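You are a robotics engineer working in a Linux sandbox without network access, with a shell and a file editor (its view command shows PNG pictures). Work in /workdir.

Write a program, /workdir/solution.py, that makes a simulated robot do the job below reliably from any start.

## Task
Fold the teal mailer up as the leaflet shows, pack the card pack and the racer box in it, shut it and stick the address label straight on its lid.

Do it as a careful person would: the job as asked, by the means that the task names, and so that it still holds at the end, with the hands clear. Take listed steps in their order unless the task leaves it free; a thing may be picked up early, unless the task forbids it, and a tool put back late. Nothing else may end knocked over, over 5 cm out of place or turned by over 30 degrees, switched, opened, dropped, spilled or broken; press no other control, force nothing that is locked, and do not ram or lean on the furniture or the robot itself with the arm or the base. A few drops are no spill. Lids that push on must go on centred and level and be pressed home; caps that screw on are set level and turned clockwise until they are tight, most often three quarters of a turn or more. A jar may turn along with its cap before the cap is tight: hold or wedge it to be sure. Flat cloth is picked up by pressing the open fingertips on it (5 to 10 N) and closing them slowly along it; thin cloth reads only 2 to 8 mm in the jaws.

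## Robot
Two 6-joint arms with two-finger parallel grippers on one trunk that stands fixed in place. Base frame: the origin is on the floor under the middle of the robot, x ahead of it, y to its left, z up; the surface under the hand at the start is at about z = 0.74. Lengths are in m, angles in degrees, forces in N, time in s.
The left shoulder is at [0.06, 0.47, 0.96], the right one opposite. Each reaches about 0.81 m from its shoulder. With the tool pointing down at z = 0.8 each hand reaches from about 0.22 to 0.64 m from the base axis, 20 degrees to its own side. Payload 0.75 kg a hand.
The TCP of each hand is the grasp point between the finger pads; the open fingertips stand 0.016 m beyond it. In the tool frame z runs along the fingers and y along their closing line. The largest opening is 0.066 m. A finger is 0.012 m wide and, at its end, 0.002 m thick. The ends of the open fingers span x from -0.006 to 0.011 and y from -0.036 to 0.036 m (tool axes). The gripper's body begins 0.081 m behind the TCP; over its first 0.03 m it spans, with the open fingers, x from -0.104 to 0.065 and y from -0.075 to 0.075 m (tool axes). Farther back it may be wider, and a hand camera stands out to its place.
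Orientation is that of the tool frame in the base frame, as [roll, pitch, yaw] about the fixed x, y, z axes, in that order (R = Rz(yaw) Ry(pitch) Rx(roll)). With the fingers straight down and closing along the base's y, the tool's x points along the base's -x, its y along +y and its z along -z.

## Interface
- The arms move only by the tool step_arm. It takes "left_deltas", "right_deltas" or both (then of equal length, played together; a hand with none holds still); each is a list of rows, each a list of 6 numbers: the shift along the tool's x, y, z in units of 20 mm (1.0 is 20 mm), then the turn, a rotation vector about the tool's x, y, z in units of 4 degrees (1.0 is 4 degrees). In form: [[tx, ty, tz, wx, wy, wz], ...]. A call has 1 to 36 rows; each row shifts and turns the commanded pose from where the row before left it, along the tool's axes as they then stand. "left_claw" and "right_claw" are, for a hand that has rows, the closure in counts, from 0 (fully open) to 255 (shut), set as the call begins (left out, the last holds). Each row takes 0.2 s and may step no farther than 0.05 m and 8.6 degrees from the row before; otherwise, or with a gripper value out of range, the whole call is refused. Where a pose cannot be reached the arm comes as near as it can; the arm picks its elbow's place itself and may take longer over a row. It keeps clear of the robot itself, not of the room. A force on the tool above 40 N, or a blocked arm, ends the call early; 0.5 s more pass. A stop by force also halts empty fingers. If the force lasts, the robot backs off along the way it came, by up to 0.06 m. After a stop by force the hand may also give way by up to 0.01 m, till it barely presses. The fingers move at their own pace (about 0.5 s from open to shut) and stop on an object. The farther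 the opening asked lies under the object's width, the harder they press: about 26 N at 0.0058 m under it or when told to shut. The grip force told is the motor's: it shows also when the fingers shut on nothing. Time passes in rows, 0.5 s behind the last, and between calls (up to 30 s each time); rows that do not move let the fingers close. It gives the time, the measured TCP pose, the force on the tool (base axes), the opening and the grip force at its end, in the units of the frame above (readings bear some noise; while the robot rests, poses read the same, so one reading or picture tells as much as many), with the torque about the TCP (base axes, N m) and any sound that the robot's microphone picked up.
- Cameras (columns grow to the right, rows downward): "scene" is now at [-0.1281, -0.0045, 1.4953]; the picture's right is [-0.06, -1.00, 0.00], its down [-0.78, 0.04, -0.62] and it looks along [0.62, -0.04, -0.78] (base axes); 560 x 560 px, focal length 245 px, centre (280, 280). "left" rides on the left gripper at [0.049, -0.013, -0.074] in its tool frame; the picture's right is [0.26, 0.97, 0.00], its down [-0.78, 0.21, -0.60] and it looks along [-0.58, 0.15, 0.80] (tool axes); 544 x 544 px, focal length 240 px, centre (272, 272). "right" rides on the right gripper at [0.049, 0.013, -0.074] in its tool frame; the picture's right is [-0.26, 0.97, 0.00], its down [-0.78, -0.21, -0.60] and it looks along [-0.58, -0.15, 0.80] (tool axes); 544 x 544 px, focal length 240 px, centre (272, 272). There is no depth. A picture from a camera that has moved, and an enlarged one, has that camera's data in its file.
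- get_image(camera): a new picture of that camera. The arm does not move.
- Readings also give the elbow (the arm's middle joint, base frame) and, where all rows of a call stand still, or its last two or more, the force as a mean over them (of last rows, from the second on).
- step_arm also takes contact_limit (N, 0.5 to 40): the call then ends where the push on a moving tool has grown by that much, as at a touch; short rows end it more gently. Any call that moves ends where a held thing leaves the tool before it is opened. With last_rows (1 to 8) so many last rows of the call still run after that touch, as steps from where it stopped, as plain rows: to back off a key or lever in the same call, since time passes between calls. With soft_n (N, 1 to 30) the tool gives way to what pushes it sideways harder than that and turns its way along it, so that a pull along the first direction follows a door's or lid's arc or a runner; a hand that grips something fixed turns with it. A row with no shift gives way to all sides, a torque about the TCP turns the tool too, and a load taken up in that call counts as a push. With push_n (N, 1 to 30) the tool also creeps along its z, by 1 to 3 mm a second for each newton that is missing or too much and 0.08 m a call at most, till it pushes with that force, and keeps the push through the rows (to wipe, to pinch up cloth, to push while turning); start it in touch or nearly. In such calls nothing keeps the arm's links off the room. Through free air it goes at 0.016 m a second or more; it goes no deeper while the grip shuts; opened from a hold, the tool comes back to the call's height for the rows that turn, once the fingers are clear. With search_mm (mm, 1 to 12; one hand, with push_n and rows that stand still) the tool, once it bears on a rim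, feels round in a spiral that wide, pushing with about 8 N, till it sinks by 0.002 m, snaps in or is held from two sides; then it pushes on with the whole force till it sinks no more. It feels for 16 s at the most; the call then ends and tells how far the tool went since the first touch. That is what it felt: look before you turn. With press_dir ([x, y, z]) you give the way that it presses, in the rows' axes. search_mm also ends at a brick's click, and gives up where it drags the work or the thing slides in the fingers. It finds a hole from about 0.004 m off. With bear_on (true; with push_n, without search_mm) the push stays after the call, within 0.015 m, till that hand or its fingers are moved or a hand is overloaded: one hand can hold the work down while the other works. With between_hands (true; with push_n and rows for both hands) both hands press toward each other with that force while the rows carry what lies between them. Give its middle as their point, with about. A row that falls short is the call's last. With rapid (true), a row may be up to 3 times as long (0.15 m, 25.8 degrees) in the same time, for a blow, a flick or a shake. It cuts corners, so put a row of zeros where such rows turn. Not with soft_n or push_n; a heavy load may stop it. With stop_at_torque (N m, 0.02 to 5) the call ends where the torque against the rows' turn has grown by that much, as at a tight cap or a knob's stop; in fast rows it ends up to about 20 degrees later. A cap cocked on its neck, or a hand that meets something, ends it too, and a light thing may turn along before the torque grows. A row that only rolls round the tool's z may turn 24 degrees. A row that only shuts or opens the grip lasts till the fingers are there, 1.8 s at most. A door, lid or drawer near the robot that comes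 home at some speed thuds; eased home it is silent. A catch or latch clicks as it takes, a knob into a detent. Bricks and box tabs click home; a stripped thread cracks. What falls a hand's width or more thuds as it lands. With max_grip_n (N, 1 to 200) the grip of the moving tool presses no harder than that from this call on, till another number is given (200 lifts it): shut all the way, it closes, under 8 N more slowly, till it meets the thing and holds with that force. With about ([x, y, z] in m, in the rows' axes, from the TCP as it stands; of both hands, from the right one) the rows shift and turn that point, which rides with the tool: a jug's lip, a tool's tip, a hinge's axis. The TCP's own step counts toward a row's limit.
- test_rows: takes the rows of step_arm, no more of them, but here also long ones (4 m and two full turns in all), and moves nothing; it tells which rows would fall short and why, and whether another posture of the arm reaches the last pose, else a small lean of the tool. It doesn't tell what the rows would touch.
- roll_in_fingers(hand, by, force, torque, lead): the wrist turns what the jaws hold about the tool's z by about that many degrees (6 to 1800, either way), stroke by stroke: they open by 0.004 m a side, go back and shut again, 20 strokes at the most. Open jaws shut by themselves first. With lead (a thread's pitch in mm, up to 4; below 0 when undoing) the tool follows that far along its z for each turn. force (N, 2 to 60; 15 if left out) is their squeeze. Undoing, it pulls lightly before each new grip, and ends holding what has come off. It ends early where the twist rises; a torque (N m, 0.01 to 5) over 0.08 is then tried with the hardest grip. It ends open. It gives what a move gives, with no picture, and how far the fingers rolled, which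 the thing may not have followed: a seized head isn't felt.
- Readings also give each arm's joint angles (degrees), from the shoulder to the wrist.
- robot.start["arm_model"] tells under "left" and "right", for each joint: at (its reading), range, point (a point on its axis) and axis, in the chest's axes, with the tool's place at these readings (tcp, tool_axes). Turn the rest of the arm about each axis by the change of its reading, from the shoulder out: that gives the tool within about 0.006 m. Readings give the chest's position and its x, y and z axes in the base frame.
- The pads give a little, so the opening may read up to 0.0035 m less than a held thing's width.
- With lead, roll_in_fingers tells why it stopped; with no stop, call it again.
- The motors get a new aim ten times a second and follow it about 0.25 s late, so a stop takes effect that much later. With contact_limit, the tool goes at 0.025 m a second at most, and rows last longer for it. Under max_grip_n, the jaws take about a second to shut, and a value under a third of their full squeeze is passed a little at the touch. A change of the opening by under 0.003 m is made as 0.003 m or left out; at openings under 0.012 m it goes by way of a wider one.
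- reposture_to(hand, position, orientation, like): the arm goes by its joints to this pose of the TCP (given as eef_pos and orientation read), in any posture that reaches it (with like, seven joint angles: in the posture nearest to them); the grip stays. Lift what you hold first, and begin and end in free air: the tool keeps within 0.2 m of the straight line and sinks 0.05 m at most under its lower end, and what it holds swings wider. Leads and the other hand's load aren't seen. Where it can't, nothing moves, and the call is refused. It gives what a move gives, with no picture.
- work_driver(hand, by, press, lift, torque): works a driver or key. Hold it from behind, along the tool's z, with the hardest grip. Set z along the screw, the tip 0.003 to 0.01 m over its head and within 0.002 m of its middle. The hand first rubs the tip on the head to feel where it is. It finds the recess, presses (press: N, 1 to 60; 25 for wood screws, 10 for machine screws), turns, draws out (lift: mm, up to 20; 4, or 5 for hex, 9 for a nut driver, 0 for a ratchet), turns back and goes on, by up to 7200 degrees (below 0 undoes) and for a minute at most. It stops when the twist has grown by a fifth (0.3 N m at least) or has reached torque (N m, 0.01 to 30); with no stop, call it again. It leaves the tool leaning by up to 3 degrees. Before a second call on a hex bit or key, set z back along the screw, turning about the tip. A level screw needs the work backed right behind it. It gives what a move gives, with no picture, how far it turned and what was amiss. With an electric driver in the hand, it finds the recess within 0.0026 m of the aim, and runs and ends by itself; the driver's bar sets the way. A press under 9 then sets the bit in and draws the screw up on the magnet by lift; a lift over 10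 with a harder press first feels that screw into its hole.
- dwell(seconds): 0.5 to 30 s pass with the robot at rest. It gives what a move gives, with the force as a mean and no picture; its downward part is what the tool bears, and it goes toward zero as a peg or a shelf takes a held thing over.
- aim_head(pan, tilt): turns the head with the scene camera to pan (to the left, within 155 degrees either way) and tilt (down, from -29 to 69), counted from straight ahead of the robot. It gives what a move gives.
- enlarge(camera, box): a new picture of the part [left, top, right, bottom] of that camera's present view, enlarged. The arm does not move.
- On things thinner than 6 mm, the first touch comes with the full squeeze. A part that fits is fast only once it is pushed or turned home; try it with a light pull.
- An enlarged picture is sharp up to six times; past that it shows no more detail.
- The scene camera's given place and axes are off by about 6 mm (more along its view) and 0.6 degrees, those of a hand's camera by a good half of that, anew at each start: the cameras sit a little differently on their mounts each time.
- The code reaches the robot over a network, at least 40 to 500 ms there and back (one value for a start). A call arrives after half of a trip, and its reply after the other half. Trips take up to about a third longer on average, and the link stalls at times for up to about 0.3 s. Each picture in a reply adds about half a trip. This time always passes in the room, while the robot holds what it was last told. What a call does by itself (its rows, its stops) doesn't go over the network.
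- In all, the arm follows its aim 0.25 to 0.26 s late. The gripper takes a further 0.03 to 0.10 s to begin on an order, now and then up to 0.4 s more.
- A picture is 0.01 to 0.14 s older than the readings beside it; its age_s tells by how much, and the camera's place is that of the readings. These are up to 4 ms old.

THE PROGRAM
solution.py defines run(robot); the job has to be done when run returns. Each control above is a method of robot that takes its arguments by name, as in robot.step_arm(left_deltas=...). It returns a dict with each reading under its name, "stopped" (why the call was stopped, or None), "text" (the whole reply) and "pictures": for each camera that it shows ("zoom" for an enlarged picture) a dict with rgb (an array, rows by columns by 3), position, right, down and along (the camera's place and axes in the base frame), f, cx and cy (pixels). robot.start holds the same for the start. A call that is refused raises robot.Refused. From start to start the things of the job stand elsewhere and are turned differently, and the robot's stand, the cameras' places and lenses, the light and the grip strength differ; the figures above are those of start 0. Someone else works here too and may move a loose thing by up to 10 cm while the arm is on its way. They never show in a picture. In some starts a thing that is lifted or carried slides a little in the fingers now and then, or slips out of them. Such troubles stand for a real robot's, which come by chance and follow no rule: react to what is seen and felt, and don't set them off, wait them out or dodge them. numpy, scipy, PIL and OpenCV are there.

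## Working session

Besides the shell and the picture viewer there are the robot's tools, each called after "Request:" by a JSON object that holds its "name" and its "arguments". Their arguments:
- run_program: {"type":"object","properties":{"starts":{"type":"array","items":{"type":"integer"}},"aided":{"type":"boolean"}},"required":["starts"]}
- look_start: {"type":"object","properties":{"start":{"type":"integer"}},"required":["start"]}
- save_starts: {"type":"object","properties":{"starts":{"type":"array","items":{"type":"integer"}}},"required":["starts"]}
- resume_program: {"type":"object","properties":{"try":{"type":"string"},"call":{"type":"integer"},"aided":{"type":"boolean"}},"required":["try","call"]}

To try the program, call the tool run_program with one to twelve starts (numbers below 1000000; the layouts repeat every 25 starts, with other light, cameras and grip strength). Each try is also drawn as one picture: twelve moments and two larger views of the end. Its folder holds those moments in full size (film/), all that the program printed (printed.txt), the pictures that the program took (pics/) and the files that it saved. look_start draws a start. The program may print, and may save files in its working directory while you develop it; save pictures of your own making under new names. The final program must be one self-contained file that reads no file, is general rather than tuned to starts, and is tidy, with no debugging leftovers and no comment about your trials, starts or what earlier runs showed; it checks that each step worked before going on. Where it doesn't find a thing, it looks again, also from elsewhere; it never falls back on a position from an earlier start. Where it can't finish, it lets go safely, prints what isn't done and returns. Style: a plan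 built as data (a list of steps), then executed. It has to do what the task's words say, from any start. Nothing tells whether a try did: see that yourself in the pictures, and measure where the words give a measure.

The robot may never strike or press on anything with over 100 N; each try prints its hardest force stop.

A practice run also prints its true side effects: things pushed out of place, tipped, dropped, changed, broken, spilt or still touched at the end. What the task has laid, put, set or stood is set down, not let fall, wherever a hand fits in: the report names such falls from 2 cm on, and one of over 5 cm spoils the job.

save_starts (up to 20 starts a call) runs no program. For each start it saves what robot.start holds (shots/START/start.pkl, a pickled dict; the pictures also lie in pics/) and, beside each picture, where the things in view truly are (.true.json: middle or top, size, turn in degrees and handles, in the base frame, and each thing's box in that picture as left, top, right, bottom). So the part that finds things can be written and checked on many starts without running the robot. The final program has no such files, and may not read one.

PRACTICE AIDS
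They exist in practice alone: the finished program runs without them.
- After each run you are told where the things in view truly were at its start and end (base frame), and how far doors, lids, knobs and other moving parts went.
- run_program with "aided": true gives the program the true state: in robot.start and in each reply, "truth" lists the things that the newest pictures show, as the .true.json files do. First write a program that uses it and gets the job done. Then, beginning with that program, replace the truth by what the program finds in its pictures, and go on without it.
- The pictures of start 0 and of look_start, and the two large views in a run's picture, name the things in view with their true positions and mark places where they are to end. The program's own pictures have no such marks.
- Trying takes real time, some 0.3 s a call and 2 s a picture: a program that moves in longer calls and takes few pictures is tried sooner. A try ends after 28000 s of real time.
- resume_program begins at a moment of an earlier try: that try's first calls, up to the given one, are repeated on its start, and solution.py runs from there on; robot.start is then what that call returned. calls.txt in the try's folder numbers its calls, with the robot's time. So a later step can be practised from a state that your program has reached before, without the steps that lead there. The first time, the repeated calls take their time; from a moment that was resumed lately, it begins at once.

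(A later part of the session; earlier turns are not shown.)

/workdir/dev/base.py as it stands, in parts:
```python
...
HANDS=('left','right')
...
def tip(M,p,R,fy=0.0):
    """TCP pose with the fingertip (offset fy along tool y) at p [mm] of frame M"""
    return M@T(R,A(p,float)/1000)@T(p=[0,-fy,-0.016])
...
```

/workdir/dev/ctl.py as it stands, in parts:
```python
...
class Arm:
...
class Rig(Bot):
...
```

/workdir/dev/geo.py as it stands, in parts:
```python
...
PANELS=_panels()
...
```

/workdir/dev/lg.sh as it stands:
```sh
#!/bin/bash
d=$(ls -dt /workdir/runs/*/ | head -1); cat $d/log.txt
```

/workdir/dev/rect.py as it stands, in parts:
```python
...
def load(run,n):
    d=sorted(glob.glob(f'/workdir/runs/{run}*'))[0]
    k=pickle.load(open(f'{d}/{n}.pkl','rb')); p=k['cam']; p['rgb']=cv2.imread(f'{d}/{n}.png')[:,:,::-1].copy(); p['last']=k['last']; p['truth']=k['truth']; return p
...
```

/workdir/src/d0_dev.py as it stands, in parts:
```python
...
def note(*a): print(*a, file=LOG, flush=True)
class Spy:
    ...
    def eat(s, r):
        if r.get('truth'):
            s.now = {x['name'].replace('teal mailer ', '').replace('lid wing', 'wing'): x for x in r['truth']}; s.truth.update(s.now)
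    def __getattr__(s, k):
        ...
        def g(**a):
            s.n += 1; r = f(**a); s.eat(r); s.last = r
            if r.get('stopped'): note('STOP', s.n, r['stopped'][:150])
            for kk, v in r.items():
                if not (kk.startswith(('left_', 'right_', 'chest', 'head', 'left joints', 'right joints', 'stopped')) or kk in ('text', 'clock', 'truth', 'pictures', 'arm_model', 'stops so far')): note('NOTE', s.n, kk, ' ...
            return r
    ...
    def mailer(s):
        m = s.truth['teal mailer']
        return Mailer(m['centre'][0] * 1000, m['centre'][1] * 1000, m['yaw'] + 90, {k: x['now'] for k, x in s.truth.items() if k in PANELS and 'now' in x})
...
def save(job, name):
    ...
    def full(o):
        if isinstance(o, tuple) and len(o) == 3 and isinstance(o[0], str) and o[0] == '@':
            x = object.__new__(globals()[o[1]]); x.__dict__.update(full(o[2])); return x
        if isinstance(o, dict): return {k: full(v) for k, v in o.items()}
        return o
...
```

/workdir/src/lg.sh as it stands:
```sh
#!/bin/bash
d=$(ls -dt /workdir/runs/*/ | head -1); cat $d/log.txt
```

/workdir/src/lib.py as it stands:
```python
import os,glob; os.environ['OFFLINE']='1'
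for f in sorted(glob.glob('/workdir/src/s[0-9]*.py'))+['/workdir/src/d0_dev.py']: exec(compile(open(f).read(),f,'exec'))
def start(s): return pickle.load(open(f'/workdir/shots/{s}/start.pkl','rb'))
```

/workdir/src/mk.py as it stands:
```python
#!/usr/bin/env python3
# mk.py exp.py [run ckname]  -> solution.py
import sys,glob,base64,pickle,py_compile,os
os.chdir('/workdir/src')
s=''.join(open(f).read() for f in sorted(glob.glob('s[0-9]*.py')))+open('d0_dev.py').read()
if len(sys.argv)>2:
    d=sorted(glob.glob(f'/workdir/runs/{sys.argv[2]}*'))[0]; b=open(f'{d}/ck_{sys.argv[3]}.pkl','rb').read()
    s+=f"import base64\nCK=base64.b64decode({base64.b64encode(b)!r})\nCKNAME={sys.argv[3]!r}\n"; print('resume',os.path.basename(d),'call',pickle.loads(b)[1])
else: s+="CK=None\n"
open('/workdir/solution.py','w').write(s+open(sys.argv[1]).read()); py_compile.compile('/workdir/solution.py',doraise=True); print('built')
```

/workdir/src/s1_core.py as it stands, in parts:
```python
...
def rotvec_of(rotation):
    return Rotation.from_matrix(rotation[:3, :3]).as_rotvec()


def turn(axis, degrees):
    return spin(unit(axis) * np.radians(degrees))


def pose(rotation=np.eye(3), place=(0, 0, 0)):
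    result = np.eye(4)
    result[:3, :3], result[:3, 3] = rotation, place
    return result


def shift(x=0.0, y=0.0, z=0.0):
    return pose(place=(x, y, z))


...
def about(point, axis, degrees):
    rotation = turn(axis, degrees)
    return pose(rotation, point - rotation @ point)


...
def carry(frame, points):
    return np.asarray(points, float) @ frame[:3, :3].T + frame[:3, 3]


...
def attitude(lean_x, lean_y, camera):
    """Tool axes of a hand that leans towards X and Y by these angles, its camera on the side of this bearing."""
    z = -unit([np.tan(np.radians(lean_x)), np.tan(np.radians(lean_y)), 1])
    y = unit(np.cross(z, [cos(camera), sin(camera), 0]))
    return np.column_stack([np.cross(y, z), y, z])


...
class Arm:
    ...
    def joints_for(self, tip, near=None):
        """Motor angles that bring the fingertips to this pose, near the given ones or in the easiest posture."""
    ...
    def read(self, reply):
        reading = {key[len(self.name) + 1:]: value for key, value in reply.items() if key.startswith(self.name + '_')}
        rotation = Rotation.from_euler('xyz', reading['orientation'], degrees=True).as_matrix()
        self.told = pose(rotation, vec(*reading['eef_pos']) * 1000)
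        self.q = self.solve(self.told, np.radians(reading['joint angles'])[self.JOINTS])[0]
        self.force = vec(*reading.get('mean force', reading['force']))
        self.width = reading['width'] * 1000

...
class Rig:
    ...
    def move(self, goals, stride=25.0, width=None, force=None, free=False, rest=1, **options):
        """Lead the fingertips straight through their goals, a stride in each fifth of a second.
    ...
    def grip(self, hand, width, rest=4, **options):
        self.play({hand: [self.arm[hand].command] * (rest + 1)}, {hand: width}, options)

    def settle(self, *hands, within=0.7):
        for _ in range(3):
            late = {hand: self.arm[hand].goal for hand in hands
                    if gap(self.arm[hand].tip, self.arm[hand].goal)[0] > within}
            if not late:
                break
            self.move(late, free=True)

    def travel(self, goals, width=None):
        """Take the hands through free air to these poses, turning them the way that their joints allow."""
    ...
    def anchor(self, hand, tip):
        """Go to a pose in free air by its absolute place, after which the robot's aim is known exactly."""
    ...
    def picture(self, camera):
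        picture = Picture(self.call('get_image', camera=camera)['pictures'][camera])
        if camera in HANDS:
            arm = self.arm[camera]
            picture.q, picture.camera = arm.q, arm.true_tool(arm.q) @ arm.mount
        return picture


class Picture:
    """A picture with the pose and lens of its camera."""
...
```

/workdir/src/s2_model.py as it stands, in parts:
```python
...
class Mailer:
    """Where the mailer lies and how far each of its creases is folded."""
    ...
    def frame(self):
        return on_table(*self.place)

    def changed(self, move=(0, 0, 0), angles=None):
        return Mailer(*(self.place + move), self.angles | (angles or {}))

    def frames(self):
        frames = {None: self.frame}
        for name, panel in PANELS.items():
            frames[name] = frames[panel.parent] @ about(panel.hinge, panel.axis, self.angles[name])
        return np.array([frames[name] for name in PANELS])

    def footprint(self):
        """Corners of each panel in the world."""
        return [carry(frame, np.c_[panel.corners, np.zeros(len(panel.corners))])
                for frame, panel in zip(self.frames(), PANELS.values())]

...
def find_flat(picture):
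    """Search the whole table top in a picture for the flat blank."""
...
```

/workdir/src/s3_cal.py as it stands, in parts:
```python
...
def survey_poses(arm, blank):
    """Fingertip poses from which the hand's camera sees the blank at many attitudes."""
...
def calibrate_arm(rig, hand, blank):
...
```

```bash
cd /workdir/dev; cat geo.py; cat off.py; cat e11.py
```

```text
def _panels():
    P={'base':(None,(0,0),(1,0),[(-56.5,-93.2),(56.5,-93.2),(56.5,93.2),(-56.5,93.2)]),
       'front wall':('base',(-56.5,0),(-1,0),[(-56.5,-90),(-121.4,-90),(-121.4,90),(-56.5,90)]),
       'back wall':('base',(56.5,0),(1,0),[(56.5,-90),(121.4,-90),(121.4,90),(56.5,90)]),
       'lid':('back wall',(121.4,0),(1,0),[(121.4,-82),(231.4,-82),(231.4,82),(121.4,82)]),
       'tuck flap':('lid',(231.4,0),(1,0),[(231.4,-77.4),(273,-77.4),(287,-68.6),(291.3,-55),(291.3,55),(287,68.6),(273,77.4),(231.4,77.4)])}
    for n,s in (('left',1),('right',-1)):
        m=lambda L,k=1:[(x*k,y*s) for x,y in L]
        ear=[(60,90),(60.4,138.3),(63,142.5),(103.8,142.5),(117.8,116.3),(119.6,90)]
        P[n+' front ear']=('front wall',(0,90*s),(0,s),m(ear,-1)); P[n+' back ear']=('back wall',(0,90*s),(0,s),m(ear))
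        P[n+' outer wall']=('base',(0,93.2*s),(0,s),m([(-58,93.2),(-58,158.2),(58,158.2),(58,93.2)]))
        P[n+' wall top']=(n+' outer wall',(0,158.2*s),(0,s),m([(-54,158.2),(-54,165),(54,165),(54,158.2)]))
        P[n+' inner wall']=(n+' wall top',(0,165*s),(0,s),m([(-54,165),(-51,228.7),(51,228.7),(54,165)]))
        P[n+' lid wing']=('lid',(0,82*s),(0,s),m([(125.8,82),(127.1,93),(132.2,104),(140.1,114),(153.1,125.8),(171,138.2),(206.1,138.2),(225.5,82)]))
    return P
PANELS=_panels()
def panel_frames(ang):
    F={}
    for n,(par,h,d,_) in PANELS.items():
        if par is None: F[n]=np.eye(4); continue
        R=rot(np.cross([*d,0],[0,0,1]),ang.get(n,0)); c=A([*h,1.5])/1000; F[n]=F[par]@T(R,c-R@c)
    return F
def box(x,y,z): return A([[a,b,c] for a in x for b in y for c in z],float)
def mailer_parts(M,ang):
    F=panel_frames(ang); return {n:tf(M@F[n],A([[x,y,z] for x,y in p[3] for z in (0,3)])/1000) for n,p in PANELS.items()}
def hand_parts(G,w,h):
    f=np.vstack([box((-a,a),(i,o),(z,)) for z,a,i,o in ((0,5.5,0,2.5),(-57,24,4,25),(-70,28,5,26),(-97,21,7,26))])+[0,w/2,0]; s=-13 if h=='left' else 13
    P={'f+':f,'f-':f*[1,-1,1],'rail':box((-22,22),(-75,75),(-97,-122)),'cube':box((22,62),(s-13,s+13),(-88,-112)),'d405':box((-115,-40),(-22,22),(-113,-160)),
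       'motor':box((-40,15),(-20,20),(-122,-155)),'wrist':box((-28,28),(-28,28),(-155,-235))}
    return {k:tf(G,v/1000) for k,v in P.items()}
def cdist(a,b):
    from scipy.optimize import nnls
    ca,cb=a.mean(0),b.mean(0); lo=np.linalg.norm(ca-cb)-np.linalg.norm(a-ca,axis=1).max()-np.linalg.norm(b-cb,axis=1).max()
    if lo>0.05: return lo*1000
    Mx=np.zeros((5,len(a)+len(b))); Mx[:3]=np.vstack([a-ca,ca-b]).T; Mx[3,:len(a)]=30; Mx[4,len(a):]=30
    return nnls(Mx,[0,0,0,30,30],maxiter=2000)[1]*1000
PLATFORM=box((-0.3,0.17),(-0.7,0.7),(0.78,0.835))
def gaps(M,ang,hands,kin=None,extra={},thr=12):
    Pm=mailer_parts(M,ang); H={h:hand_parts(G,w,h) for h,(G,w) in hands.items()}; out={}
    for h,(G,w) in hands.items():
        if kin:
            q,e=kin[h].ik(G@inv(TIP),np.radians([45,15,80,0,70,0])); pt=kin[h].fk(q,True)[2]
            if e>1e-3 or kin[h].margin(q)<4: out[h[0]+' IK']=round(e*1000+kin[h].margin(q)*(e<1e-3),1)
            H[h]['fore']=np.vstack([box(*[(-.025,.025)]*3)+pt[4],box(*[(-.03,.03)]*3)+pt[2]+[0,0,0]])
        for k,v in H[h].items():
            if k[0]!='f' or k=='fore': out[f'{h[0]}.{k}-table']=(v[:,2].min()-0.74)*1000
            for n,p in {**Pm,'platform':PLATFORM,**extra}.items(): out[f"{h[0]}.{k}-{''.join(x[0] for x in n.split()) if ' ' in n else n}"]=cdist(v,p)
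    if len(H)==2:
        for k,v in H['left'].items():
            for n,p in H['right'].items(): out[f'l.{k}-r.{n}']=cdist(v,p)
    return {k:round(v) for k,v in out.items() if v<thr or 'IK' in k}
def lean(toward,deg,y):
    """tool frame whose hand leans by deg toward the horizontal direction `toward` (degrees from +X), closing direction near y"""
    return frame([-sd(deg)*cd(toward),-sd(deg)*sd(toward),-cd(deg)],y)
from base import *
exec(open('ctl.py').read()); exec(open('geo.py').read())
ST=pickle.load(open('../shots/13/start.pkl','rb')); KIN={h:Kin(ST['arm_model'][h],A([0,0,0.96])) for h in HANDS}
def MM(x,y,yaw): return T(rot([0,0,1],yaw),[x,y,0.74])
def run(robot):
    b=rig13(robot); M=true_frame(b)
    RL=frame([0,-sd(25),-cd(25)],[0,1,0]); fy=-33; X=-85
    ang=lambda: b.now.get('right front ear',{}).get('now')
    RR=frame([0,sd(20),-cd(20)],[0,1,0])
    for z in (60,30,50,20,8):
        b.go(left=at(M,[-80,70,z+3],RL),right=at(M,[X,-150,z],RR,fy),free=True,lc=255,rc=0)
    b.settle(); b.pic('right')
    b.go(left=at(M,[-80,70,5],RL),lf=[0,0,-10])
    def rel():
        p=where(b.R,M,fy); a=ang(); y,z=-90-p[1],p[2]-1.5
        return f"{a:.0f}:({y*cd(a)+z*sd(a):.1f},{-y*sd(a)+z*cd(a):.1f})"
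    def scoop(t,z0,press,r):
        RR=frame([0,sd(t),-cd(t)],[0,1,0])
        P=lambda th,r,z=0: at(M,[X,-90-r*cd(th),z+r*sd(th)],RR,fy)
        b.go(right=at(M,[X,-150,18],RR,fy),free=True); b.go(right=at(M,[X,-146,6],RR,fy),free=True); b.settle(['right'])
        b.go(right=at(M,[X,-144,z0],RR,fy)); o=[t,z0,press,r,where(b.R,M,fy)[2],b.R.force.round(0)]; b.go(right=P(0,45,z0),step=0.004); o+=[b.R.force.round(0),rel()]
        if press: b.go(right=P(0,48,0),rf=[0,press[0],-press[1]]); o+=[b.R.force.round(0),rel()]
        b.go(right=[P(4,r,1),P(10,r,1),P(20,r,1)],step=0.01); o+=[b.R.force.round(0),rel()]
        b.note(robot.dwell(seconds=2)); o+=[rel()]
        log(*o); return P
    for t,z0,press,r in ((6,1.5,None,42),(6,0.5,None,42),(6,-0.5,None,42),(6,-2,None,42),(6,2.5,(5,10),42),(6,1.5,(5,10),42),(6,0,(8,10),42),(6,1.5,(8,20),40),(6,1.5,(5,10),38)):
        P=scoop(t,z0,press,r)
        b.go(right=at(M,[X,-160,20],RR,fy)); M=true_frame(b)
    P=scoop(6,1,(5,10),42); cur=20; log(ang())
    RR=frame([0,sd(25),-cd(25)],[0,1,0]); P=lambda th,r: at(M,[X,-90-r*cd(th)-2*sd(th),1.5+r*sd(th)-2*cd(th)],RR,fy)
    for th in (60,90,120,150,170):
        b.go(right=[P(a,38) for a in list(range(cur+15,th,15))+[th]],step=0.02,hold=3); o=[th,rel(),b.R.force.round(1)]
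        b.pic('right',f'a{th}')
        cur=th-50
        b.go(right=[P(a,38) for a in list(range(th,cur,-15))+[cur]],step=0.02,hold=2); o+=['back',cur,ang()]
        b.note(robot.dwell(seconds=3)); o+=[ang()]
        log(*o,b.angles())
    b.note(robot.dwell(seconds=30)); log(ang())
```

View /workdir/start0/pics/000_scene.png

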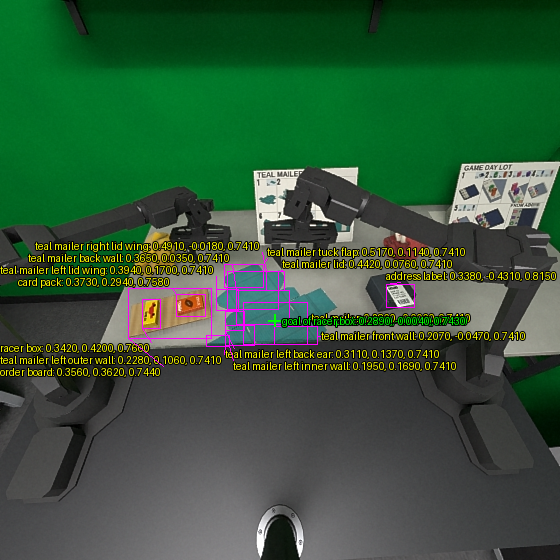

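```bash
cd /workdir/src; cat >> lib.py <<'E'
import json
def things(s,cam='scene'): return {x['name']:x for x in json.load(open(f'/workdir/shots/{s}/pics/000_{cam}.true.json'))['things']}
def true_mailer(s):
    t=things(s)['teal mailer']; return Mailer(t['centre'][0]*1000,t['centre'][1]*1000,t['yaw']+90)
E
cat > o1.py <<'E'
from lib import *
for s in range(25):
    st=start(s); t0=time.time(); p=Picture(st['pictures']['scene']); m=find_flat(p)
    n=[len(list(survey_poses(Arm(h,st),m))) for h in HANDS]
    print(s,true_mailer(s).place.round(),(m.place-true_mailer(s).place).round(0),n,round(time.time()-t0,1))
m=Mailer(0,0,0,{'front wall':90,'left front ear':90,'back wall':90,'left outer wall':90,'left wall top':90,'left inner wall':90})
for n,f in zip(PANELS,m.footprint()):
    if n in ('front wall','left front ear','left inner wall','lid'): print(n,(f-[0,0,740]).round(1).tolist())
E
python3 o1.py
```

```text
0 [286.  -6.  27.] [-20.  -2.   0.] [11, 11] 0.4
1 [ 372. -130.   35.] [-18.   6.   1.] [11, 11] 0.5
2 [329.   9.  -3.] [ -7. -21.   0.] [11, 11] 0.4
3 [277.  24. -32.] [ 1. 12. -1.] [11, 11] 0.4
4 [267. -44.   7.] [-1.  8. -1.] [11, 11] 0.4
5 [348. -25.  33.] [  2. -11.   0.] [11, 11] 0.4
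6 [ 353. -168.   51.] [1. 0. 0.] [11, 11] 0.6
7 [350. 110. -19.] [-12.  -2.   1.] [11, 11] 0.5
8 [303.  25.  16.] [-17.   7.  -1.] [11, 11] 0.4
9 [361. -38. -20.] [-7.  6. -1.] [11, 11] 0.4
10 [ 321. -115.  -16.] [-3. -5.  1.] [11, 11] 0.5
11 [361.  74.  24.] [-15.  -6.   0.] [11, 11] 0.4
12 [ 328. -115.    8.] [-6. -9.  1.] [11, 11] 0.5
13 [348.   0.   0.] [-10.  -8.   0.] [11, 11] 0.4
14 [282. -24.  37.] [ 0.  4. -1.] [11, 11] 0.4
15 [ 389. -105.  -24.] [  1. -11.   0.] [11, 11] 0.6
16 [ 322. -116.  -46.] [12. -8. -2.] [11, 11] 0.6
17 [250.  83.  -1.] [-8.  1.  1.] [11, 11] 0.4
18 [293. -13.  31.] [-3. 21. -1.] [11, 11] 0.4
19 [380. -87. -60.] [-18. -13.   0.] [11, 11] 0.6
20 [280.  95. -15.] [-10.  -7.   0.] [11, 11] 0.4
21 [283. -42.  18.] [11. 10.  0.] [11, 11] 0.4
22 [344. -56. -49.] [ -2. -12.   1.] [11, 11] 0.5
23 [366.  63.  17.] [8. 1. 1.] [11, 11] 0.5
24 [330. -87.  16.] [-16.  15.  -1.] [11, 11] 0.4
front wall [[-58.0, 90.0, 1.5], [-58.0, 90.0, 66.4], [-58.0, -90.0, 66.4], [-58.0, -90.0, 1.5]]
lid [[58.0, 82.0, 66.4], [58.0, 82.0, 176.4], [58.0, -82.0, 176.4], [58.0, -82.0, 66.4]]
left front ear [[-56.5, 91.5, 5.0], [-8.2, 91.5, 5.4], [-4.0, 91.5, 8.0], [-4.0, 91.5, 48.8], [-30.2, 91.5, 62.8], [-56.5, 91.5, 64.6]]
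left inner wall [[-54.0, 84.9, 66.5], [-50.9, 84.9, 2.8], [50.9, 84.9, 2.8], [54.0, 84.9, 66.5]]
```

```bash
cd /workdir/src; cat > s4_job.py <<'E'


# ---------------------------------------------------------------- the job

def park_pose(hand):
    side = SIDE[hand]
    return pose(attitude(0, 0, 180 * side), (330, 330 * side, TABLE + 250))


class Job:
    def __init__(self, robot):
        self.rig = Rig(robot)
        self.mailer = None
E
cat > x1.py <<'E'
def run(robot):
    job=Job(Spy(robot)); rig=job.rig; R=rig.robot
    for h in HANDS: rig.anchor(h,park_pose(h)); note(h,(rig.arm[h].tip-park_pose(h))[:3,3])
    t0=time.time(); p=rig.picture('scene'); m=find_flat(p); note(m.place,R.mailer().place)
    m=R.mailer()
    for h in HANDS:
        calibrate_arm(rig,h,m); note(h,'base',rig.arm[h].base[:3,3],np.degrees(rotvec_of(rig.arm[h].base)),time.time()-t0,R.last['clock'])
        rig.travel({h:park_pose(h)}); note(h,(rig.arm[h].tip-park_pose(h))[:3,3],np.degrees(rig.arm[h].lag_up),np.degrees(rig.arm[h].lag_down))
    job.mailer=m; save(job,'cal')
    for h in HANDS:
        for w in (40,20,10,5,0,66):
            rig.grip(h,w); note(h,w,rig.arm[h].width)
    note(R.last['text'])
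E
python3 mk.py x1.py
```

```text
built
```

Request:
{"name": "run_program", "arguments": {"starts": [13], "aided": true}}

```text
start 13: the program crashed; ended at 51 s after 25 calls; force stops 0; side effects: none; picture: runs/022_start13/film.png
truly, at the start (base frame, m): teal mailer middle [0.348, 0.0, 0.741], turned -90.0 degrees; card pack middle [0.345, 0.323, 0.758], turned -6.0 degrees; teal mailer inside top [0.352, 0.0, 0.743], turned -90.0 degrees; racer box middle [0.365, 0.452, 0.76], turned -13.0 degrees; address label middle [0.278, -0.348, 0.815], turned -99.0 degrees; teal mailer right outer wall middle [0.347, -0.126, 0.741], turned to -0.0 degrees (shut 90.0, open 0.0); teal mailer left inner wall middle [0.348, 0.197, 0.741], turned to 0.0 degrees (shut 90.0, open 0.0); teal mailer right wall top middle [0.347, -0.162, 0.741], turned to 0.0 degrees (shut 90.0, open 0.0); teal mailer right front ear middle [0.26, -0.115, 0.741], turned to -0.0 degrees (shut 90.0, open 0.0); teal mailer left wall top middle [0.348, 0.162, 0.741], turned to 0.0 degrees (shut 90.0, open 0.0); teal mailer right back ear middle [0.435, -0.115, 0.741], turned to 0.0 degrees (shut 90.0, open 0.0); teal mailer right inner wall middle [0.347, -0.197, 0.741], turned to 0.0 degrees (shut 90.0, open 0.0); teal mailer left outer wall middle [0.348, 0.126, 0.741], turned to -0.0 degrees (shut 90.0, open 0.0); teal mailer front wall middle [0.259, 0.0, 0.741], turned to 0.0 degrees (shut 90.0, open 0.0); teal mailer back wall middle [0.437, 0.0, 0.741], turned to -0.0 degrees (shut 90.0, open 0.0); teal mailer left back ear middle [0.436, 0.115, 0.741], turned to 0.0 degrees (shut 90.0, open 0.0)
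truly, at the end (base frame, m): teal mailer middle [0.348, 0.0, 0.741], turned -90.0 degrees; card pack middle [0.345, 0.323, 0.758], turned -6.0 degrees; teal mailer inside top [0.352, 0.0, 0.743], turned -90.0 degrees; racer box middle [0.365, 0.452, 0.76], turned -13.0 degrees; address label middle [0.278, -0.348, 0.815], turned -99.0 degrees; teal mailer left outer wall middle [0.348, 0.126, 0.741], turned to -0.0 degrees (shut 90.0, open 0.0); teal mailer back wall middle [0.437, 0.0, 0.741], turned to -0.0 degrees (shut 90.0, open 0.0); teal mailer left back ear middle [0.436, 0.115, 0.741], turned to 0.0 degrees (shut 90.0, open 0.0); teal mailer front wall middle [0.259, 0.0, 0.741], turned to 0.0 degrees (shut 90.0, open 0.0); teal mailer left wall top middle [0.348, 0.162, 0.741], turned to 0.0 degrees (shut 90.0, open 0.0); teal mailer left front ear middle [0.26, 0.115, 0.741], turned to -0.0 degrees (shut 90.0, open 0.0); teal mailer left inner wall middle [0.348, 0.197, 0.741], turned to 0.0 degrees (shut 90.0, open 0.0); teal mailer lid middle [0.524, 0.0, 0.741], turned to -0.0 degrees (shut 90.0, open 0.0); teal mailer right outer wall middle [0.347, -0.126, 0.741], turned to -0.0 degrees (shut 90.0, open 0.0); teal mailer left lid wing middle [0.525, 0.106, 0.741], turned to 0.0 degrees (shut 90.0, open 0.0); teal mailer right back ear middle [0.435, -0.115, 0.741], turned to 0.0 degrees (shut 90.0, open 0.0)
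truly, parts that move: teal mailer right outer wall turns from 90 (shut) to 0 (open) degrees: -0 at the start, -0 to -0 on the way, -0 at the end; teal mailer left inner wall turns from 90 (shut) to 0 (open) degrees: 0 at the start, 0 to 0 on the way, 0 at the end; teal mailer right wall top turns from 90 (shut) to 0 (open) degrees: 0 at the start, 0 to 0 on the way, 0 at the end; teal mailer right front ear turns from 90 (shut) to 0 (open) degrees: -0 at the start, -0 to -0 on the way, -0 at the end; teal mailer left wall top turns from 90 (shut) to 0 (open) degrees: 0 at the start, 0 to 0 on the way, 0 at the end; teal mailer right back ear turns from 90 (shut) to 0 (open) degrees: 0 at the start, 0 to 0 on the way, 0 at the end; teal mailer right inner wall turns from 90 (shut) to 0 (open) degrees: 0 at the start, 0 to 0 on the way, 0 at the end; teal mailer left outer wall turns from 90 (shut) to 0 (open) degrees: -0 at the start, -0 to -0 on the way, -0 at the end
Traceback (most recent call last):
  File "solution.py", line 721, in run
    calibrate_arm(rig,h,m); note(h,'base',rig.arm[h].base[:3,3],np.degrees(rotvec_of(rig.arm[h].base)),time.time()-t0,R.last['clock'])
                                                                                                                      ~~~~~~^^^^^^^^^
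KeyError: 'clock'
```

```bash
cd /workdir/src; ./lg.sh
```

```text
left [ 0.27 -0.47 -5.92]
right [-0.46  1.33 -6.01]
NOTE 3 taken : 
[338.  -8.   0.] [348.   0.   0.]
NOTE 5 taken : 
view left 1 True
NOTE 7 taken : 
view left 2 True
NOTE 9 taken : 
view left 3 True
NOTE 11 taken : 
view left 4 True
NOTE 13 taken : 
view left 5 True
NOTE 15 taken : 
view left 6 True
NOTE 17 taken : 
view left 7 True
NOTE 19 taken : 
view left 8 True
NOTE 21 taken : 
view left 9 True
NOTE 23 taken : 
view left 10 True
NOTE 25 taken : 
view left 11 True
left [0.7 0.6 0.5 0.5 0.4 0.7 0.6 0.5 0.6 0.3 0.3] [-0.23  0.13  0.27  0.52 -0.56 -0.28] [ 1.5 -3.7  1. ] [ 0.2 -0.   0.2 -0.4 -0.1  0.1 -0.1 -0.1]
```

```bash
cd /workdir; grep -rl "order box" runs dev 2>/dev/null | head; grep -rh "order box" runs 2>/dev/null | cut -c1-400 | head; ls runs/022_start13 | head -20; tail -5 runs/022_start13/calls.txt; cd src; python3 - <<'E'
s=open('d0_dev.py').read()
s=s.replace("s.eat(r); s.last = r","s.eat(r); s.last = r if 'clock' in r and 'left_eef_pos' in r else s.last").replace("'arm_model', 'stops so far'","'arm_model', 'stops so far', 'taken'")
open('d0_dev.py','w').write(s)
E
```

```text
calls.txt
film
film.png
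log.txt
pics
printed.txt
solution.py
21 41.2 s get_image
22 45.1 s step_arm
23 45.3 s get_image
24 50.8 s step_arm
25 51.0 s get_image
```

```bash
cd /workdir/src; cat >> lib.py <<'E'
from scipy.optimize import nnls
def box(x,y,z): return np.array([[a,b,c] for a in x for b in y for c in z],float)
def mailer_parts(m): return {n:carry(f,[[x,y,z] for x,y in p.corners for z in (0,3)]) for f,(n,p) in zip(m.frames(),PANELS.items())}
def hand_parts(G,w,h):
    f=np.vstack([box((-a,a),(i,o),(z,)) for z,a,i,o in ((0,5.5,0,2.5),(-57,24,4,25),(-70,28,5,26),(-97,21,7,26))])+[0,w/2,0]; s=-13 if h=='left' else 13
    P={'f+':f,'f-':f*[1,-1,1],'rail':box((-22,22),(-75,75),(-97,-122)),'cube':box((22,62),(s-13,s+13),(-88,-112)),'d405':box((-115,-40),(-22,22),(-113,-160)),
       'motor':box((-40,15),(-20,20),(-122,-155)),'wrist':box((-28,28),(-28,28),(-155,-235))}
    return {k:carry(G,v) for k,v in P.items()}
def cdist(a,b):
    ca,cb=a.mean(0),b.mean(0); lo=norm(ca-cb)-norm(a-ca,axis=1).max()-norm(b-cb,axis=1).max()
    if lo>50: return lo
    Mx=np.zeros((5,len(a)+len(b))); Mx[:3]=np.vstack([a-ca,ca-b]).T/1000; Mx[3,:len(a)]=30; Mx[4,len(a):]=30
    return nnls(Mx,[0,0,0,30,30],maxiter=2000)[1]*1000
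PLATFORM=box((-300,175),(-700,700),(780,835))
ARM={h:Arm(h,start(13)) for h in HANDS}
def short(n): return ''.join(x[0] for x in n.split()) if ' ' in n else n
def gaps(m,hands,extra={},thr=12,ik=True):
    Pm=mailer_parts(m); H={h:hand_parts(G,w,h) for h,(G,w) in hands.items()}; out={}
    for h,(G,w) in hands.items():
        if ik:
            a=ARM[h]
            try:
                q=a.joints_for(G); mg=np.degrees(np.minimum(q-a.limits[:,0],a.limits[:,1]-q))
                if mg.min()<6: out[f'{h[0]} IK{mg.argmin()}']=mg.min()
                fr=np.eye(4); pt=[]
                for ax,p,an in zip(a.axes,a.points,q-a.zero):
                    pt.append(carry(fr,p)); fr=fr@about(p,ax,np.degrees(an))
                H[h]['arm']=np.vstack([box(*[(-25,25)]*3)+pt[4],box(*[(-30,30)]*3)+pt[2]])
            except Setback: out[h[0]+' IK']=-1
        for k,v in H[h].items():
            if k[0]!='f': out[f'{h[0]}.{k}-table']=v[:,2].min()-740
            for n,p in {**Pm,'platform':PLATFORM,**extra}.items(): out[f"{h[0]}.{k}-{short(n)}"]=cdist(v,p)
    if len(H)==2:
        for k,v in H['left'].items():
            for n,p in H['right'].items(): out[f'l.{k}-r.{n}']=cdist(v,p)
    return {k:round(v) for k,v in out.items() if v<thr or 'IK' in k}
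def draw(m,hands,name='/workdir/v/b.png',extra={},size=420,span=520):
    """three orthographic views"""
    from scipy.spatial import ConvexHull
    parts=[(v,(160,150,20)) for v in mailer_parts(m).values()]+[(v,(0,120,230)) for v in extra.values()]
    for h,(G,w) in hands.items(): parts+=[(v,(60,60,200) if h=='left' else (60,60,60)) for v in hand_parts(G,w,h).values()]
    ims=[]; c=carry(m.frame,(20,0,0))
    for A_ in (np.array([[0,-1,0],[-1,0,0]]),np.array([[0,-1,0],[0,0,-1]]),np.array([[1,0,0],[0,0,-1]])):
        im=np.full((size,size,3),255,np.uint8); o=c+(0,0,span*.35*(A_[1,2]!=0))
        for v,col in parts:
            p=((v-o)@A_.T*size/span+size/2); cv2.polylines(im,[cv2.convexHull((p*16).astype(np.int32))],True,col,1,cv2.LINE_AA,4)
        ims.append(im)
    im=np.hstack(ims)
    if name: cv2.imwrite(name,im)
    return im
E
cat > o2.py <<'E'
from lib import *
def finger(axes,place,side,w=OPEN): return pose(axes,place)@shift(0,-side*w/2,0)
# back wall scoop with the right hand; closing along X
for y0 in (-130,0,110):
  m=Mailer(290,y0,0)
  for hand,s in (('right',-1),('left',1)):
    for ly in (20,35,50):
      res=[]
      for th,t in ((0,6),(20,6),(60,25),(90,25),(120,10),(145,-20)):
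        mm=m.changed(angles={'back wall':th}); ax=attitude(t,s*ly,-90*s); side=np.sign(ax[0,1])
        r=63 if th==0 else 52
        G=m.frame@finger(ax,(56.5+r*cos(th)+1.5*sin(th),s*103,1.5+r*sin(th)-1.5*cos(th)+(2 if th==0 else 0)),side)
        res.append(gaps(mm,{hand:(G,66)},thr=4))
      print(y0,hand,ly,res)
E
python3 o2.py
```

```text
-130 right 20 [{'r.f+-rbe': 1}, {'r.f+-rbe': 0}, {'r.f+-rbe': 0, 'r.f+-rw': 0, 'r.rail-rw': 0}, {'r.f+-rbe': 0, 'r.rail-rw': 2}, {'r.f+-rbe': 0, 'r.f--rw': 0}, {'r.f+-rbe': 0, 'r.rail-platform': 0}]
-130 right 35 [{'r.f+-rbe': 1, 'r.f--row': 3}, {'r.f+-rbe': 0}, {'r.f+-rbe': 0, 'r.f+-rw': 0, 'r.rail-rw': 0}, {'r.f+-rbe': 0, 'r.rail-rw': 3}, {'r.f+-rbe': 0, 'r.f--rw': 3}, {'r.f+-rbe': 0, 'r.f--row': 3, 'r.rail-platform': 0}]
-130 right 50 [{'r.f+-rbe': 1, 'r.f--row': 2, 'r.d405-table': -12}, {'r.f+-rbe': 0}, {'r.f+-rbe': 0, 'r.f+-rw': 0}, {'r.f+-rbe': 0}, {'r.f+-rbe': 0}, {'r.f+-rbe': 0, 'r.f--row': 2, 'r.rail-platform': 0, 'r.d405-table': 4}]
-130 left 20 [{'l.f--lbe': 1}, {'l.f--lbe': 0}, {'l.f--lbe': 0, 'l.f--lw': 0, 'l.rail-lw': 0}, {'l.f--lbe': 0, 'l.rail-lw': 2}, {'l.f+-lw': 0, 'l.f--lbe': 0}, {'l IK': -1, 'l.f--lbe': 0, 'l.rail-platform': 0}]
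-130 left 35 [{'l.f+-low': 3, 'l.f--lbe': 1}, {'l.f--lbe': 0}, {'l.f--lbe': 0, 'l.f--lw': 0, 'l.rail-lw': 0}, {'l.f--lbe': 0, 'l.rail-lw': 3}, {'l.f+-lw': 3, 'l.f--lbe': 0}, {'l.f+-low': 3, 'l.f--lbe': 0, 'l.rail-platform': 0}]
-130 left 50 [{'l.f+-low': 2, 'l.f--lbe': 1, 'l.d405-table': -12}, {'l.f--lbe': 0}, {'l.f--lbe': 0, 'l.f--lw': 0}, {'l.f--lbe': 0}, {'l.f--lbe': 0}, {'l.f+-low': 2, 'l.f--lbe': 0, 'l.rail-platform': 0, 'l.d405-table': 4}]
0 right 20 [{'r.f+-rbe': 1}, {'r.f+-rbe': 0}, {'r.f+-rbe': 0, 'r.f+-rw': 0, 'r.rail-rw': 0}, {'r.f+-rbe': 0, 'r.rail-rw': 2}, {'r.f+-rbe': 0, 'r.f--rw': 0}, {'r.f+-rbe': 0, 'r.rail-platform': 0}]
0 right 35 [{'r.f+-rbe': 1, 'r.f--row': 3}, {'r.f+-rbe': 0}, {'r.f+-rbe': 0, 'r.f+-rw': 0, 'r.rail-rw': 0}, {'r.f+-rbe': 0, 'r.rail-rw': 3}, {'r.f+-rbe': 0, 'r.f--rw': 3}, {'r.f+-rbe': 0, 'r.f--row': 3, 'r.rail-platform': 0}]
0 right 50 [{'r.f+-rbe': 1, 'r.f--row': 2, 'r.d405-table': -12}, {'r.f+-rbe': 0}, {'r.f+-rbe': 0, 'r.f+-rw': 0}, {'r.f+-rbe': 0}, {'r.f+-rbe': 0}, {'r.f+-rbe': 0, 'r.f--row': 2, 'r.rail-platform': 0, 'r.d405-table': 4}]
0 left 20 [{'l.f--lbe': 1}, {'l.f--lbe': 0}, {'l.f--lbe': 0, 'l.f--lw': 0, 'l.rail-lw': 0}, {'l.f--lbe': 0, 'l.rail-lw': 2}, {'l.f+-lw': 0, 'l.f--lbe': 0}, {'l.f--lbe': 0, 'l.rail-platform': 0}]
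0 left 35 [{'l.f+-low': 3, 'l.f--lbe': 1}, {'l.f--lbe': 0}, {'l.f--lbe': 0, 'l.f--lw': 0, 'l.rail-lw': 0}, {'l.f--lbe': 0, 'l.rail-lw': 3}, {'l.f+-lw': 3, 'l.f--lbe': 0}, {'l.f+-low': 3, 'l.f--lbe': 0, 'l.rail-platform': 0}]
0 left 50 [{'l.f+-low': 2, 'l.f--lbe': 1, 'l.d405-table': -12}, {'l.f--lbe': 0}, {'l.f--lbe': 0, 'l.f--lw': 0}, {'l.f--lbe': 0}, {'l.f--lbe': 0}, {'l.f+-low': 2, 'l.f--lbe': 0, 'l.rail-platform': 0, 'l.d405-table': 4}]
110 right 20 [{'r.f+-rbe': 1}, {'r.f+-rbe': 0}, {'r.f+-rbe': 0, 'r.f+-rw': 0, 'r.rail-rw': 0}, {'r.f+-rbe': 0, 'r.rail-rw': 2}, {'r.f+-rbe': 0, 'r.f--rw': 0}, {'r IK': -1, 'r.f+-rbe': 0, 'r.rail-platform': 0}]
110 right 35 [{'r.f+-rbe': 1, 'r.f--row': 3}, {'r.f+-rbe': 0}, {'r.f+-rbe': 0, 'r.f+-rw': 0, 'r.rail-rw': 0}, {'r.f+-rbe': 0, 'r.rail-rw': 3}, {'r.f+-rbe': 0, 'r.f--rw': 3}, {'r.f+-rbe': 0, 'r.f--row': 3, 'r.rail-platform': 0}]
110 right 50 [{'r.f+-rbe': 1, 'r.f--row': 2, 'r.d405-table': -12}, {'r.f+-rbe': 0}, {'r.f+-rbe': 0, 'r.f+-rw': 0}, {'r.f+-rbe': 0}, {'r.f+-rbe': 0}, {'r.f+-rbe': 0, 'r.f--row': 2, 'r.rail-platform': 0, 'r.d405-table': 4}]
110 left 20 [{'l.f--lbe': 1}, {'l.f--lbe': 0}, {'l.f--lbe': 0, 'l.f--lw': 0, 'l.rail-lw': 0}, {'l.f--lbe': 0, 'l.rail-lw': 2}, {'l.f+-lw': 0, 'l.f--lbe': 0}, {'l.f--lbe': 0, 'l.rail-platform': 0}]
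110 left 35 [{'l.f+-low': 3, 'l.f--lbe': 1}, {'l.f--lbe': 0}, {'l.f--lbe': 0, 'l.f--lw': 0, 'l.rail-lw': 0}, {'l.f--lbe': 0, 'l.rail-lw': 3}, {'l.f+-lw': 3, 'l.f--lbe': 0}, {'l.f+-low': 3, 'l.f--lbe': 0, 'l.rail-platform': 0}]
110 left 50 [{'l.f+-low': 2, 'l.f--lbe': 1, 'l.d405-table': -12}, {'l.f--lbe': 0}, {'l.f--lbe': 0, 'l.f--lw': 0}, {'l.f--lbe': 0}, {'l.f--lbe': 0}, {'l.f+-low': 2, 'l.f--lbe': 0, 'l.rail-platform': 0, 'l.d405-table': 4}]
```

```bash
cd /workdir/src; python3 - <<'E'
s=open('s2_model.py').read()
s=s.replace('''    def footprint(self):''','''    def spot(self, panel, point):
        """Where a point, given as it lies on the flat blank, has gone with its panel."""
        return carry(self.frames()[list(PANELS).index(panel)], point)

    def footprint(self):''')
open('s2_model.py','w').write(s)
E
cat >> lib.py <<'E'
def optimise(f,x0,sig,n=600,seed=0):
    """maximise f by a small evolution strategy"""
    rg=np.random.default_rng(seed); x=np.array(x0,float); sig=np.array(sig,float); best=(f(x),x.copy()); s=sig.copy()
    for g in range(n//20):
        X=x+s*rg.standard_normal((20,len(x))); v=np.array([f(a) for a in X]); i=np.argsort(-v)[:5]
        if v[i[0]]>best[0]: best=(v[i[0]],X[i[0]].copy())
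        s=0.7*s+0.3*np.sqrt(((X[i]-x)**2).mean(0)); x=X[i].mean(0)
    return best
def finger(axes,place,outward,w=OPEN):
    return pose(axes,place)@shift(0,-np.sign(axes[:,1]@outward)*w/2,0)
E
cat > o2.py <<'E'
from lib import *
m=Mailer(290,0,0)
def show(rows,hold=None):
    for th,P,t,ly,w in rows:
        mm=m.changed(angles={'back wall':th}); ax=attitude(t,-ly,-90)
        H={'right':(finger(ax,mm.spot('back wall',P),EX,w),w)}
        if hold and th<=hold[1]: H['left']=(hold[0],0)
        print(th,gaps(mm,H,thr=8))
hold=m.frame@pose(attitude(-15,35,90),(-30,-35,3))
show([(0,(119,-104,4),6,40,66),(20,(112,-104,0),6,42,66),(40,(100,-104,0),10,45,66),(50,(90,-104,0),25,45,66),(55,(88,-104,0),35,45,66),(70,(95,-92,0),35,45,66),(90,(105,-80,0),30,40,66),(115,(108,-75,0),20,35,66),(145,(108,-75,0),0,30,0)],(hold,115))
E
python3 o2.py
```

```text
0 {'r.f+-row': 4, 'r.f--rbe': 0, 'l.f+-floor': 0, 'l.f--floor': 0, 'l.rail-platform': 0}
20 {'r.f--rbe': 0, 'l.f+-floor': 0, 'l.f--floor': 0, 'l.rail-platform': 0}
40 {'r.f--rbe': 0, 'l.f+-floor': 0, 'l.f--floor': 0, 'l.rail-platform': 0}
50 {'r.f--rbe': 0, 'r.f--rw': 0, 'l.f+-floor': 0, 'l.f--floor': 0, 'l.rail-platform': 0}
55 {'r.f--rbe': 0, 'r.f--rw': 4, 'r.d405-rw': 8, 'l.f+-floor': 0, 'l.f--floor': 0, 'l.rail-platform': 0}
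70 {'r.f--bw': 0, 'r.f--rbe': 0, 'r.rail-rw': 0, 'r.d405-tf': 0, 'r.d405-rw': 3, 'l.f+-floor': 0, 'l.f--floor': 0, 'l.rail-platform': 0}
90 {'r.f--bw': 0, 'r.f--rbe': 1, 'r.rail-rw': 0, 'l.f+-floor': 0, 'l.f--floor': 0, 'l.rail-platform': 0}
115 {'r.f+-lid': 5, 'r.f+-rw': 0, 'r.f--bw': 0, 'r.f--rbe': 4, 'r.rail-rw': 4, 'r.cube-rw': 4, 'l.f+-floor': 0, 'l.f--floor': 0, 'l.rail-lid': 0, 'l.rail-platform': 0}
145 {'r.f+-bw': 0, 'r.f+-lid': 4, 'r.f+-rbe': 1, 'r.f+-rw': 5, 'r.f--bw': 0, 'r.f--rbe': 5}
```

```bash
cd /workdir/src; cat > o2.py <<'E'
from lib import *
def show(m,rows,hold=None):
    for th,P,t,psi,w in rows:
        mm=m.changed(angles={'back wall':th}); ax=turn(EY,t)@attitude(0,-psi,-90)
        H={'right':(finger(ax,mm.spot('back wall',P),EX,w),w)}
        if hold and th<=hold[1]: H['left']=(hold[0],0)
        print(th,{k:v for k,v in gaps(mm,H,thr=10).items() if not k.startswith(('l.f+-fl','l.f--fl','r.f--rbe'))})
for y in (0,-130,110):
  m=Mailer(290,y,0)
  hold=m.frame@pose(attitude(0,30,90),(-15,-35,3))
  show(m,[(0,(119,-103,4),6,42,66),(20,(112,-103,0),6,45,66),(40,(104,-103,0),8,52,66),(55,(100,-100,0),12,55,50),(75,(100,-95,0),15,55,3),(120,(100,-95,0),-30,55,3),(145,(104,-90,0),-35,55,25)],(hold,75))
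E
python3 o2.py
```

```text
0 {'r.f+-rbe': 8, 'r.f+-row': 4, 'r.f--bw': 10, 'r.f--rw': 8}
20 {'r.f--bw': 9, 'r.f--rw': 10}
40 {'r.f--bw': 10, 'r.f--rw': 8}
55 {'r.f--bw': 7, 'r.f--rw': 4}
75 {'r.f+-bw': 2, 'r.f+-rbe': 0, 'r.f+-rw': 4, 'r.f--bw': 2, 'r.f--rw': 4}
120 {'r.f+-bw': 2, 'r.f+-rbe': 0, 'r.f+-rw': 4, 'r.f--bw': 2, 'r.f--rw': 4}
145 {'r.f+-floor': 8, 'r.f+-row': 8, 'r.f+-rw': 3, 'r.f--bw': 0, 'r.cube-table': 8, 'r.cube-riw': 5}
0 {'r.f+-rbe': 8, 'r.f+-row': 4, 'r.f--bw': 10, 'r.f--rw': 8}
20 {'r.f--bw': 9, 'r.f--rw': 10}
40 {'r.f--bw': 10, 'r.f--rw': 8}
55 {'r.f--bw': 7, 'r.f--rw': 4}
75 {'r.f+-bw': 2, 'r.f+-rbe': 0, 'r.f+-rw': 4, 'r.f--bw': 2, 'r.f--rw': 4}
120 {'r.f+-bw': 2, 'r.f+-rbe': 0, 'r.f+-rw': 4, 'r.f--bw': 2, 'r.f--rw': 4}
145 {'r.f+-floor': 8, 'r.f+-row': 8, 'r.f+-rw': 3, 'r.f--bw': 0, 'r.cube-table': 8, 'r.cube-riw': 5}
0 {'r.f+-rbe': 8, 'r.f+-row': 4, 'r.f--bw': 10, 'r.f--rw': 8}
20 {'r.f--bw': 9, 'r.f--rw': 10}
40 {'r.f--bw': 10, 'r.f--rw': 8}
55 {'r.f--bw': 7, 'r.f--rw': 4}
75 {'r.f+-bw': 2, 'r.f+-rbe': 0, 'r.f+-rw': 4, 'r.f--bw': 2, 'r.f--rw': 4}
120 {'r.f+-bw': 2, 'r.f+-rbe': 0, 'r.f+-rw': 4, 'r.f--bw': 2, 'r.f--rw': 4}
145 {'r.f+-floor': 8, 'r.f+-row': 8, 'r.f+-rw': 3, 'r.f--bw': 0, 'r.cube-table': 8, 'r.cube-riw': 5}
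```

```bash
cd /workdir/src; python3 - <<'E'
s=open('lib.py').read(); i=s.index('def finger(axes'); open('lib.py','w').write(s[:i])
E
cat > s4_job.py <<'E'


# ---------------------------------------------------------------- the job

def park_pose(hand):
    side = SIDE[hand]
    return pose(attitude(0, 0, 180 * side), (330, 330 * side, TABLE + 250))


def finger(axes, place, outward, width=OPEN):
    """Pose of a hand whose finger on the outward side ends at this place."""
    return pose(axes, place) @ shift(0, -np.sign(axes[:, 1] @ outward) * width / 2, 0)


def raised(tip, height):
    return shift(z=height) @ tip


def drawn_back(tip, distance):
    return tip @ shift(z=-distance)


def grounded(tip, level, width=0.0):
    """This pose, lifted or lowered till the lowest corner of its fingertips is at this level over the table."""
    low = tip[2, 3] - 5.2 * abs(tip[2, 0]) - (width / 2 + 1) * abs(tip[2, 1])
    return raised(tip, TABLE + level - low)


class Job:
    def __init__(self, robot):
        self.rig = Rig(robot)
        self.mailer = None

    def press(self, hand, tip, newtons, width=0.0):
        """Set the fingertips down from just above and press."""
        self.rig.move({hand: raised(tip, 5)}, free=True, width={hand: width})
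        self.rig.settle(hand)
        self.rig.move({hand: tip}, stride=3, force={hand: -newtons * EZ})

    def drag(self, target):
        rig, start = self.rig, self.mailer
        hand = 'left' if start.place[1] + target.place[1] > 0 else 'right'
        grip = pose(attitude(0, 0, 180 * SIDE[hand]), (30, 0, CARD))
        way = [Mailer(*(start.place + share * (target.place - start.place))).frame @ grip for share in np.linspace(0, 1, 9)]
        rig.travel({hand: raised(way[0], 60)}, {hand: OPEN})
        self.press(hand, way[0], 10, OPEN)
        rig.move({hand: way[1:]}, stride=10, force={hand: -10 * EZ})
        rig.move({hand: raised(way[-1], 60)}, free=True)
        self.mailer = start.changed(target.place - start.place)
E
cat > x1.py <<'E'
def run(robot):
    job=Job(Spy(robot)); rig=job.rig; R=rig.robot
    for h in HANDS: rig.anchor(h,park_pose(h))
    t0=time.time(); p=rig.picture('scene'); m=R.mailer()
    for h in HANDS:
        calibrate_arm(rig,h,m); note(h,'base',rig.arm[h].base[:3,3],np.degrees(rotvec_of(rig.arm[h].base)),time.time()-t0,R.last['clock'])
        rig.travel({h:park_pose(h)}); note(h,(rig.arm[h].tip-park_pose(h))[:3,3],np.degrees(rig.arm[h].lag_up),np.degrees(rig.arm[h].lag_down))
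    job.mailer=m; save(job,'cal')
    for w in (40,20,10,5,0,66):
        rig.grip('left',w); note(w,rig.arm['left'].width)
    job.drag(Mailer(290,0,0)); note(R.mailer().place,rig.arm['right'].force)
    job.mailer=R.mailer(); save(job,'drag')
E
python3 mk.py x1.py
```

```text
built
```

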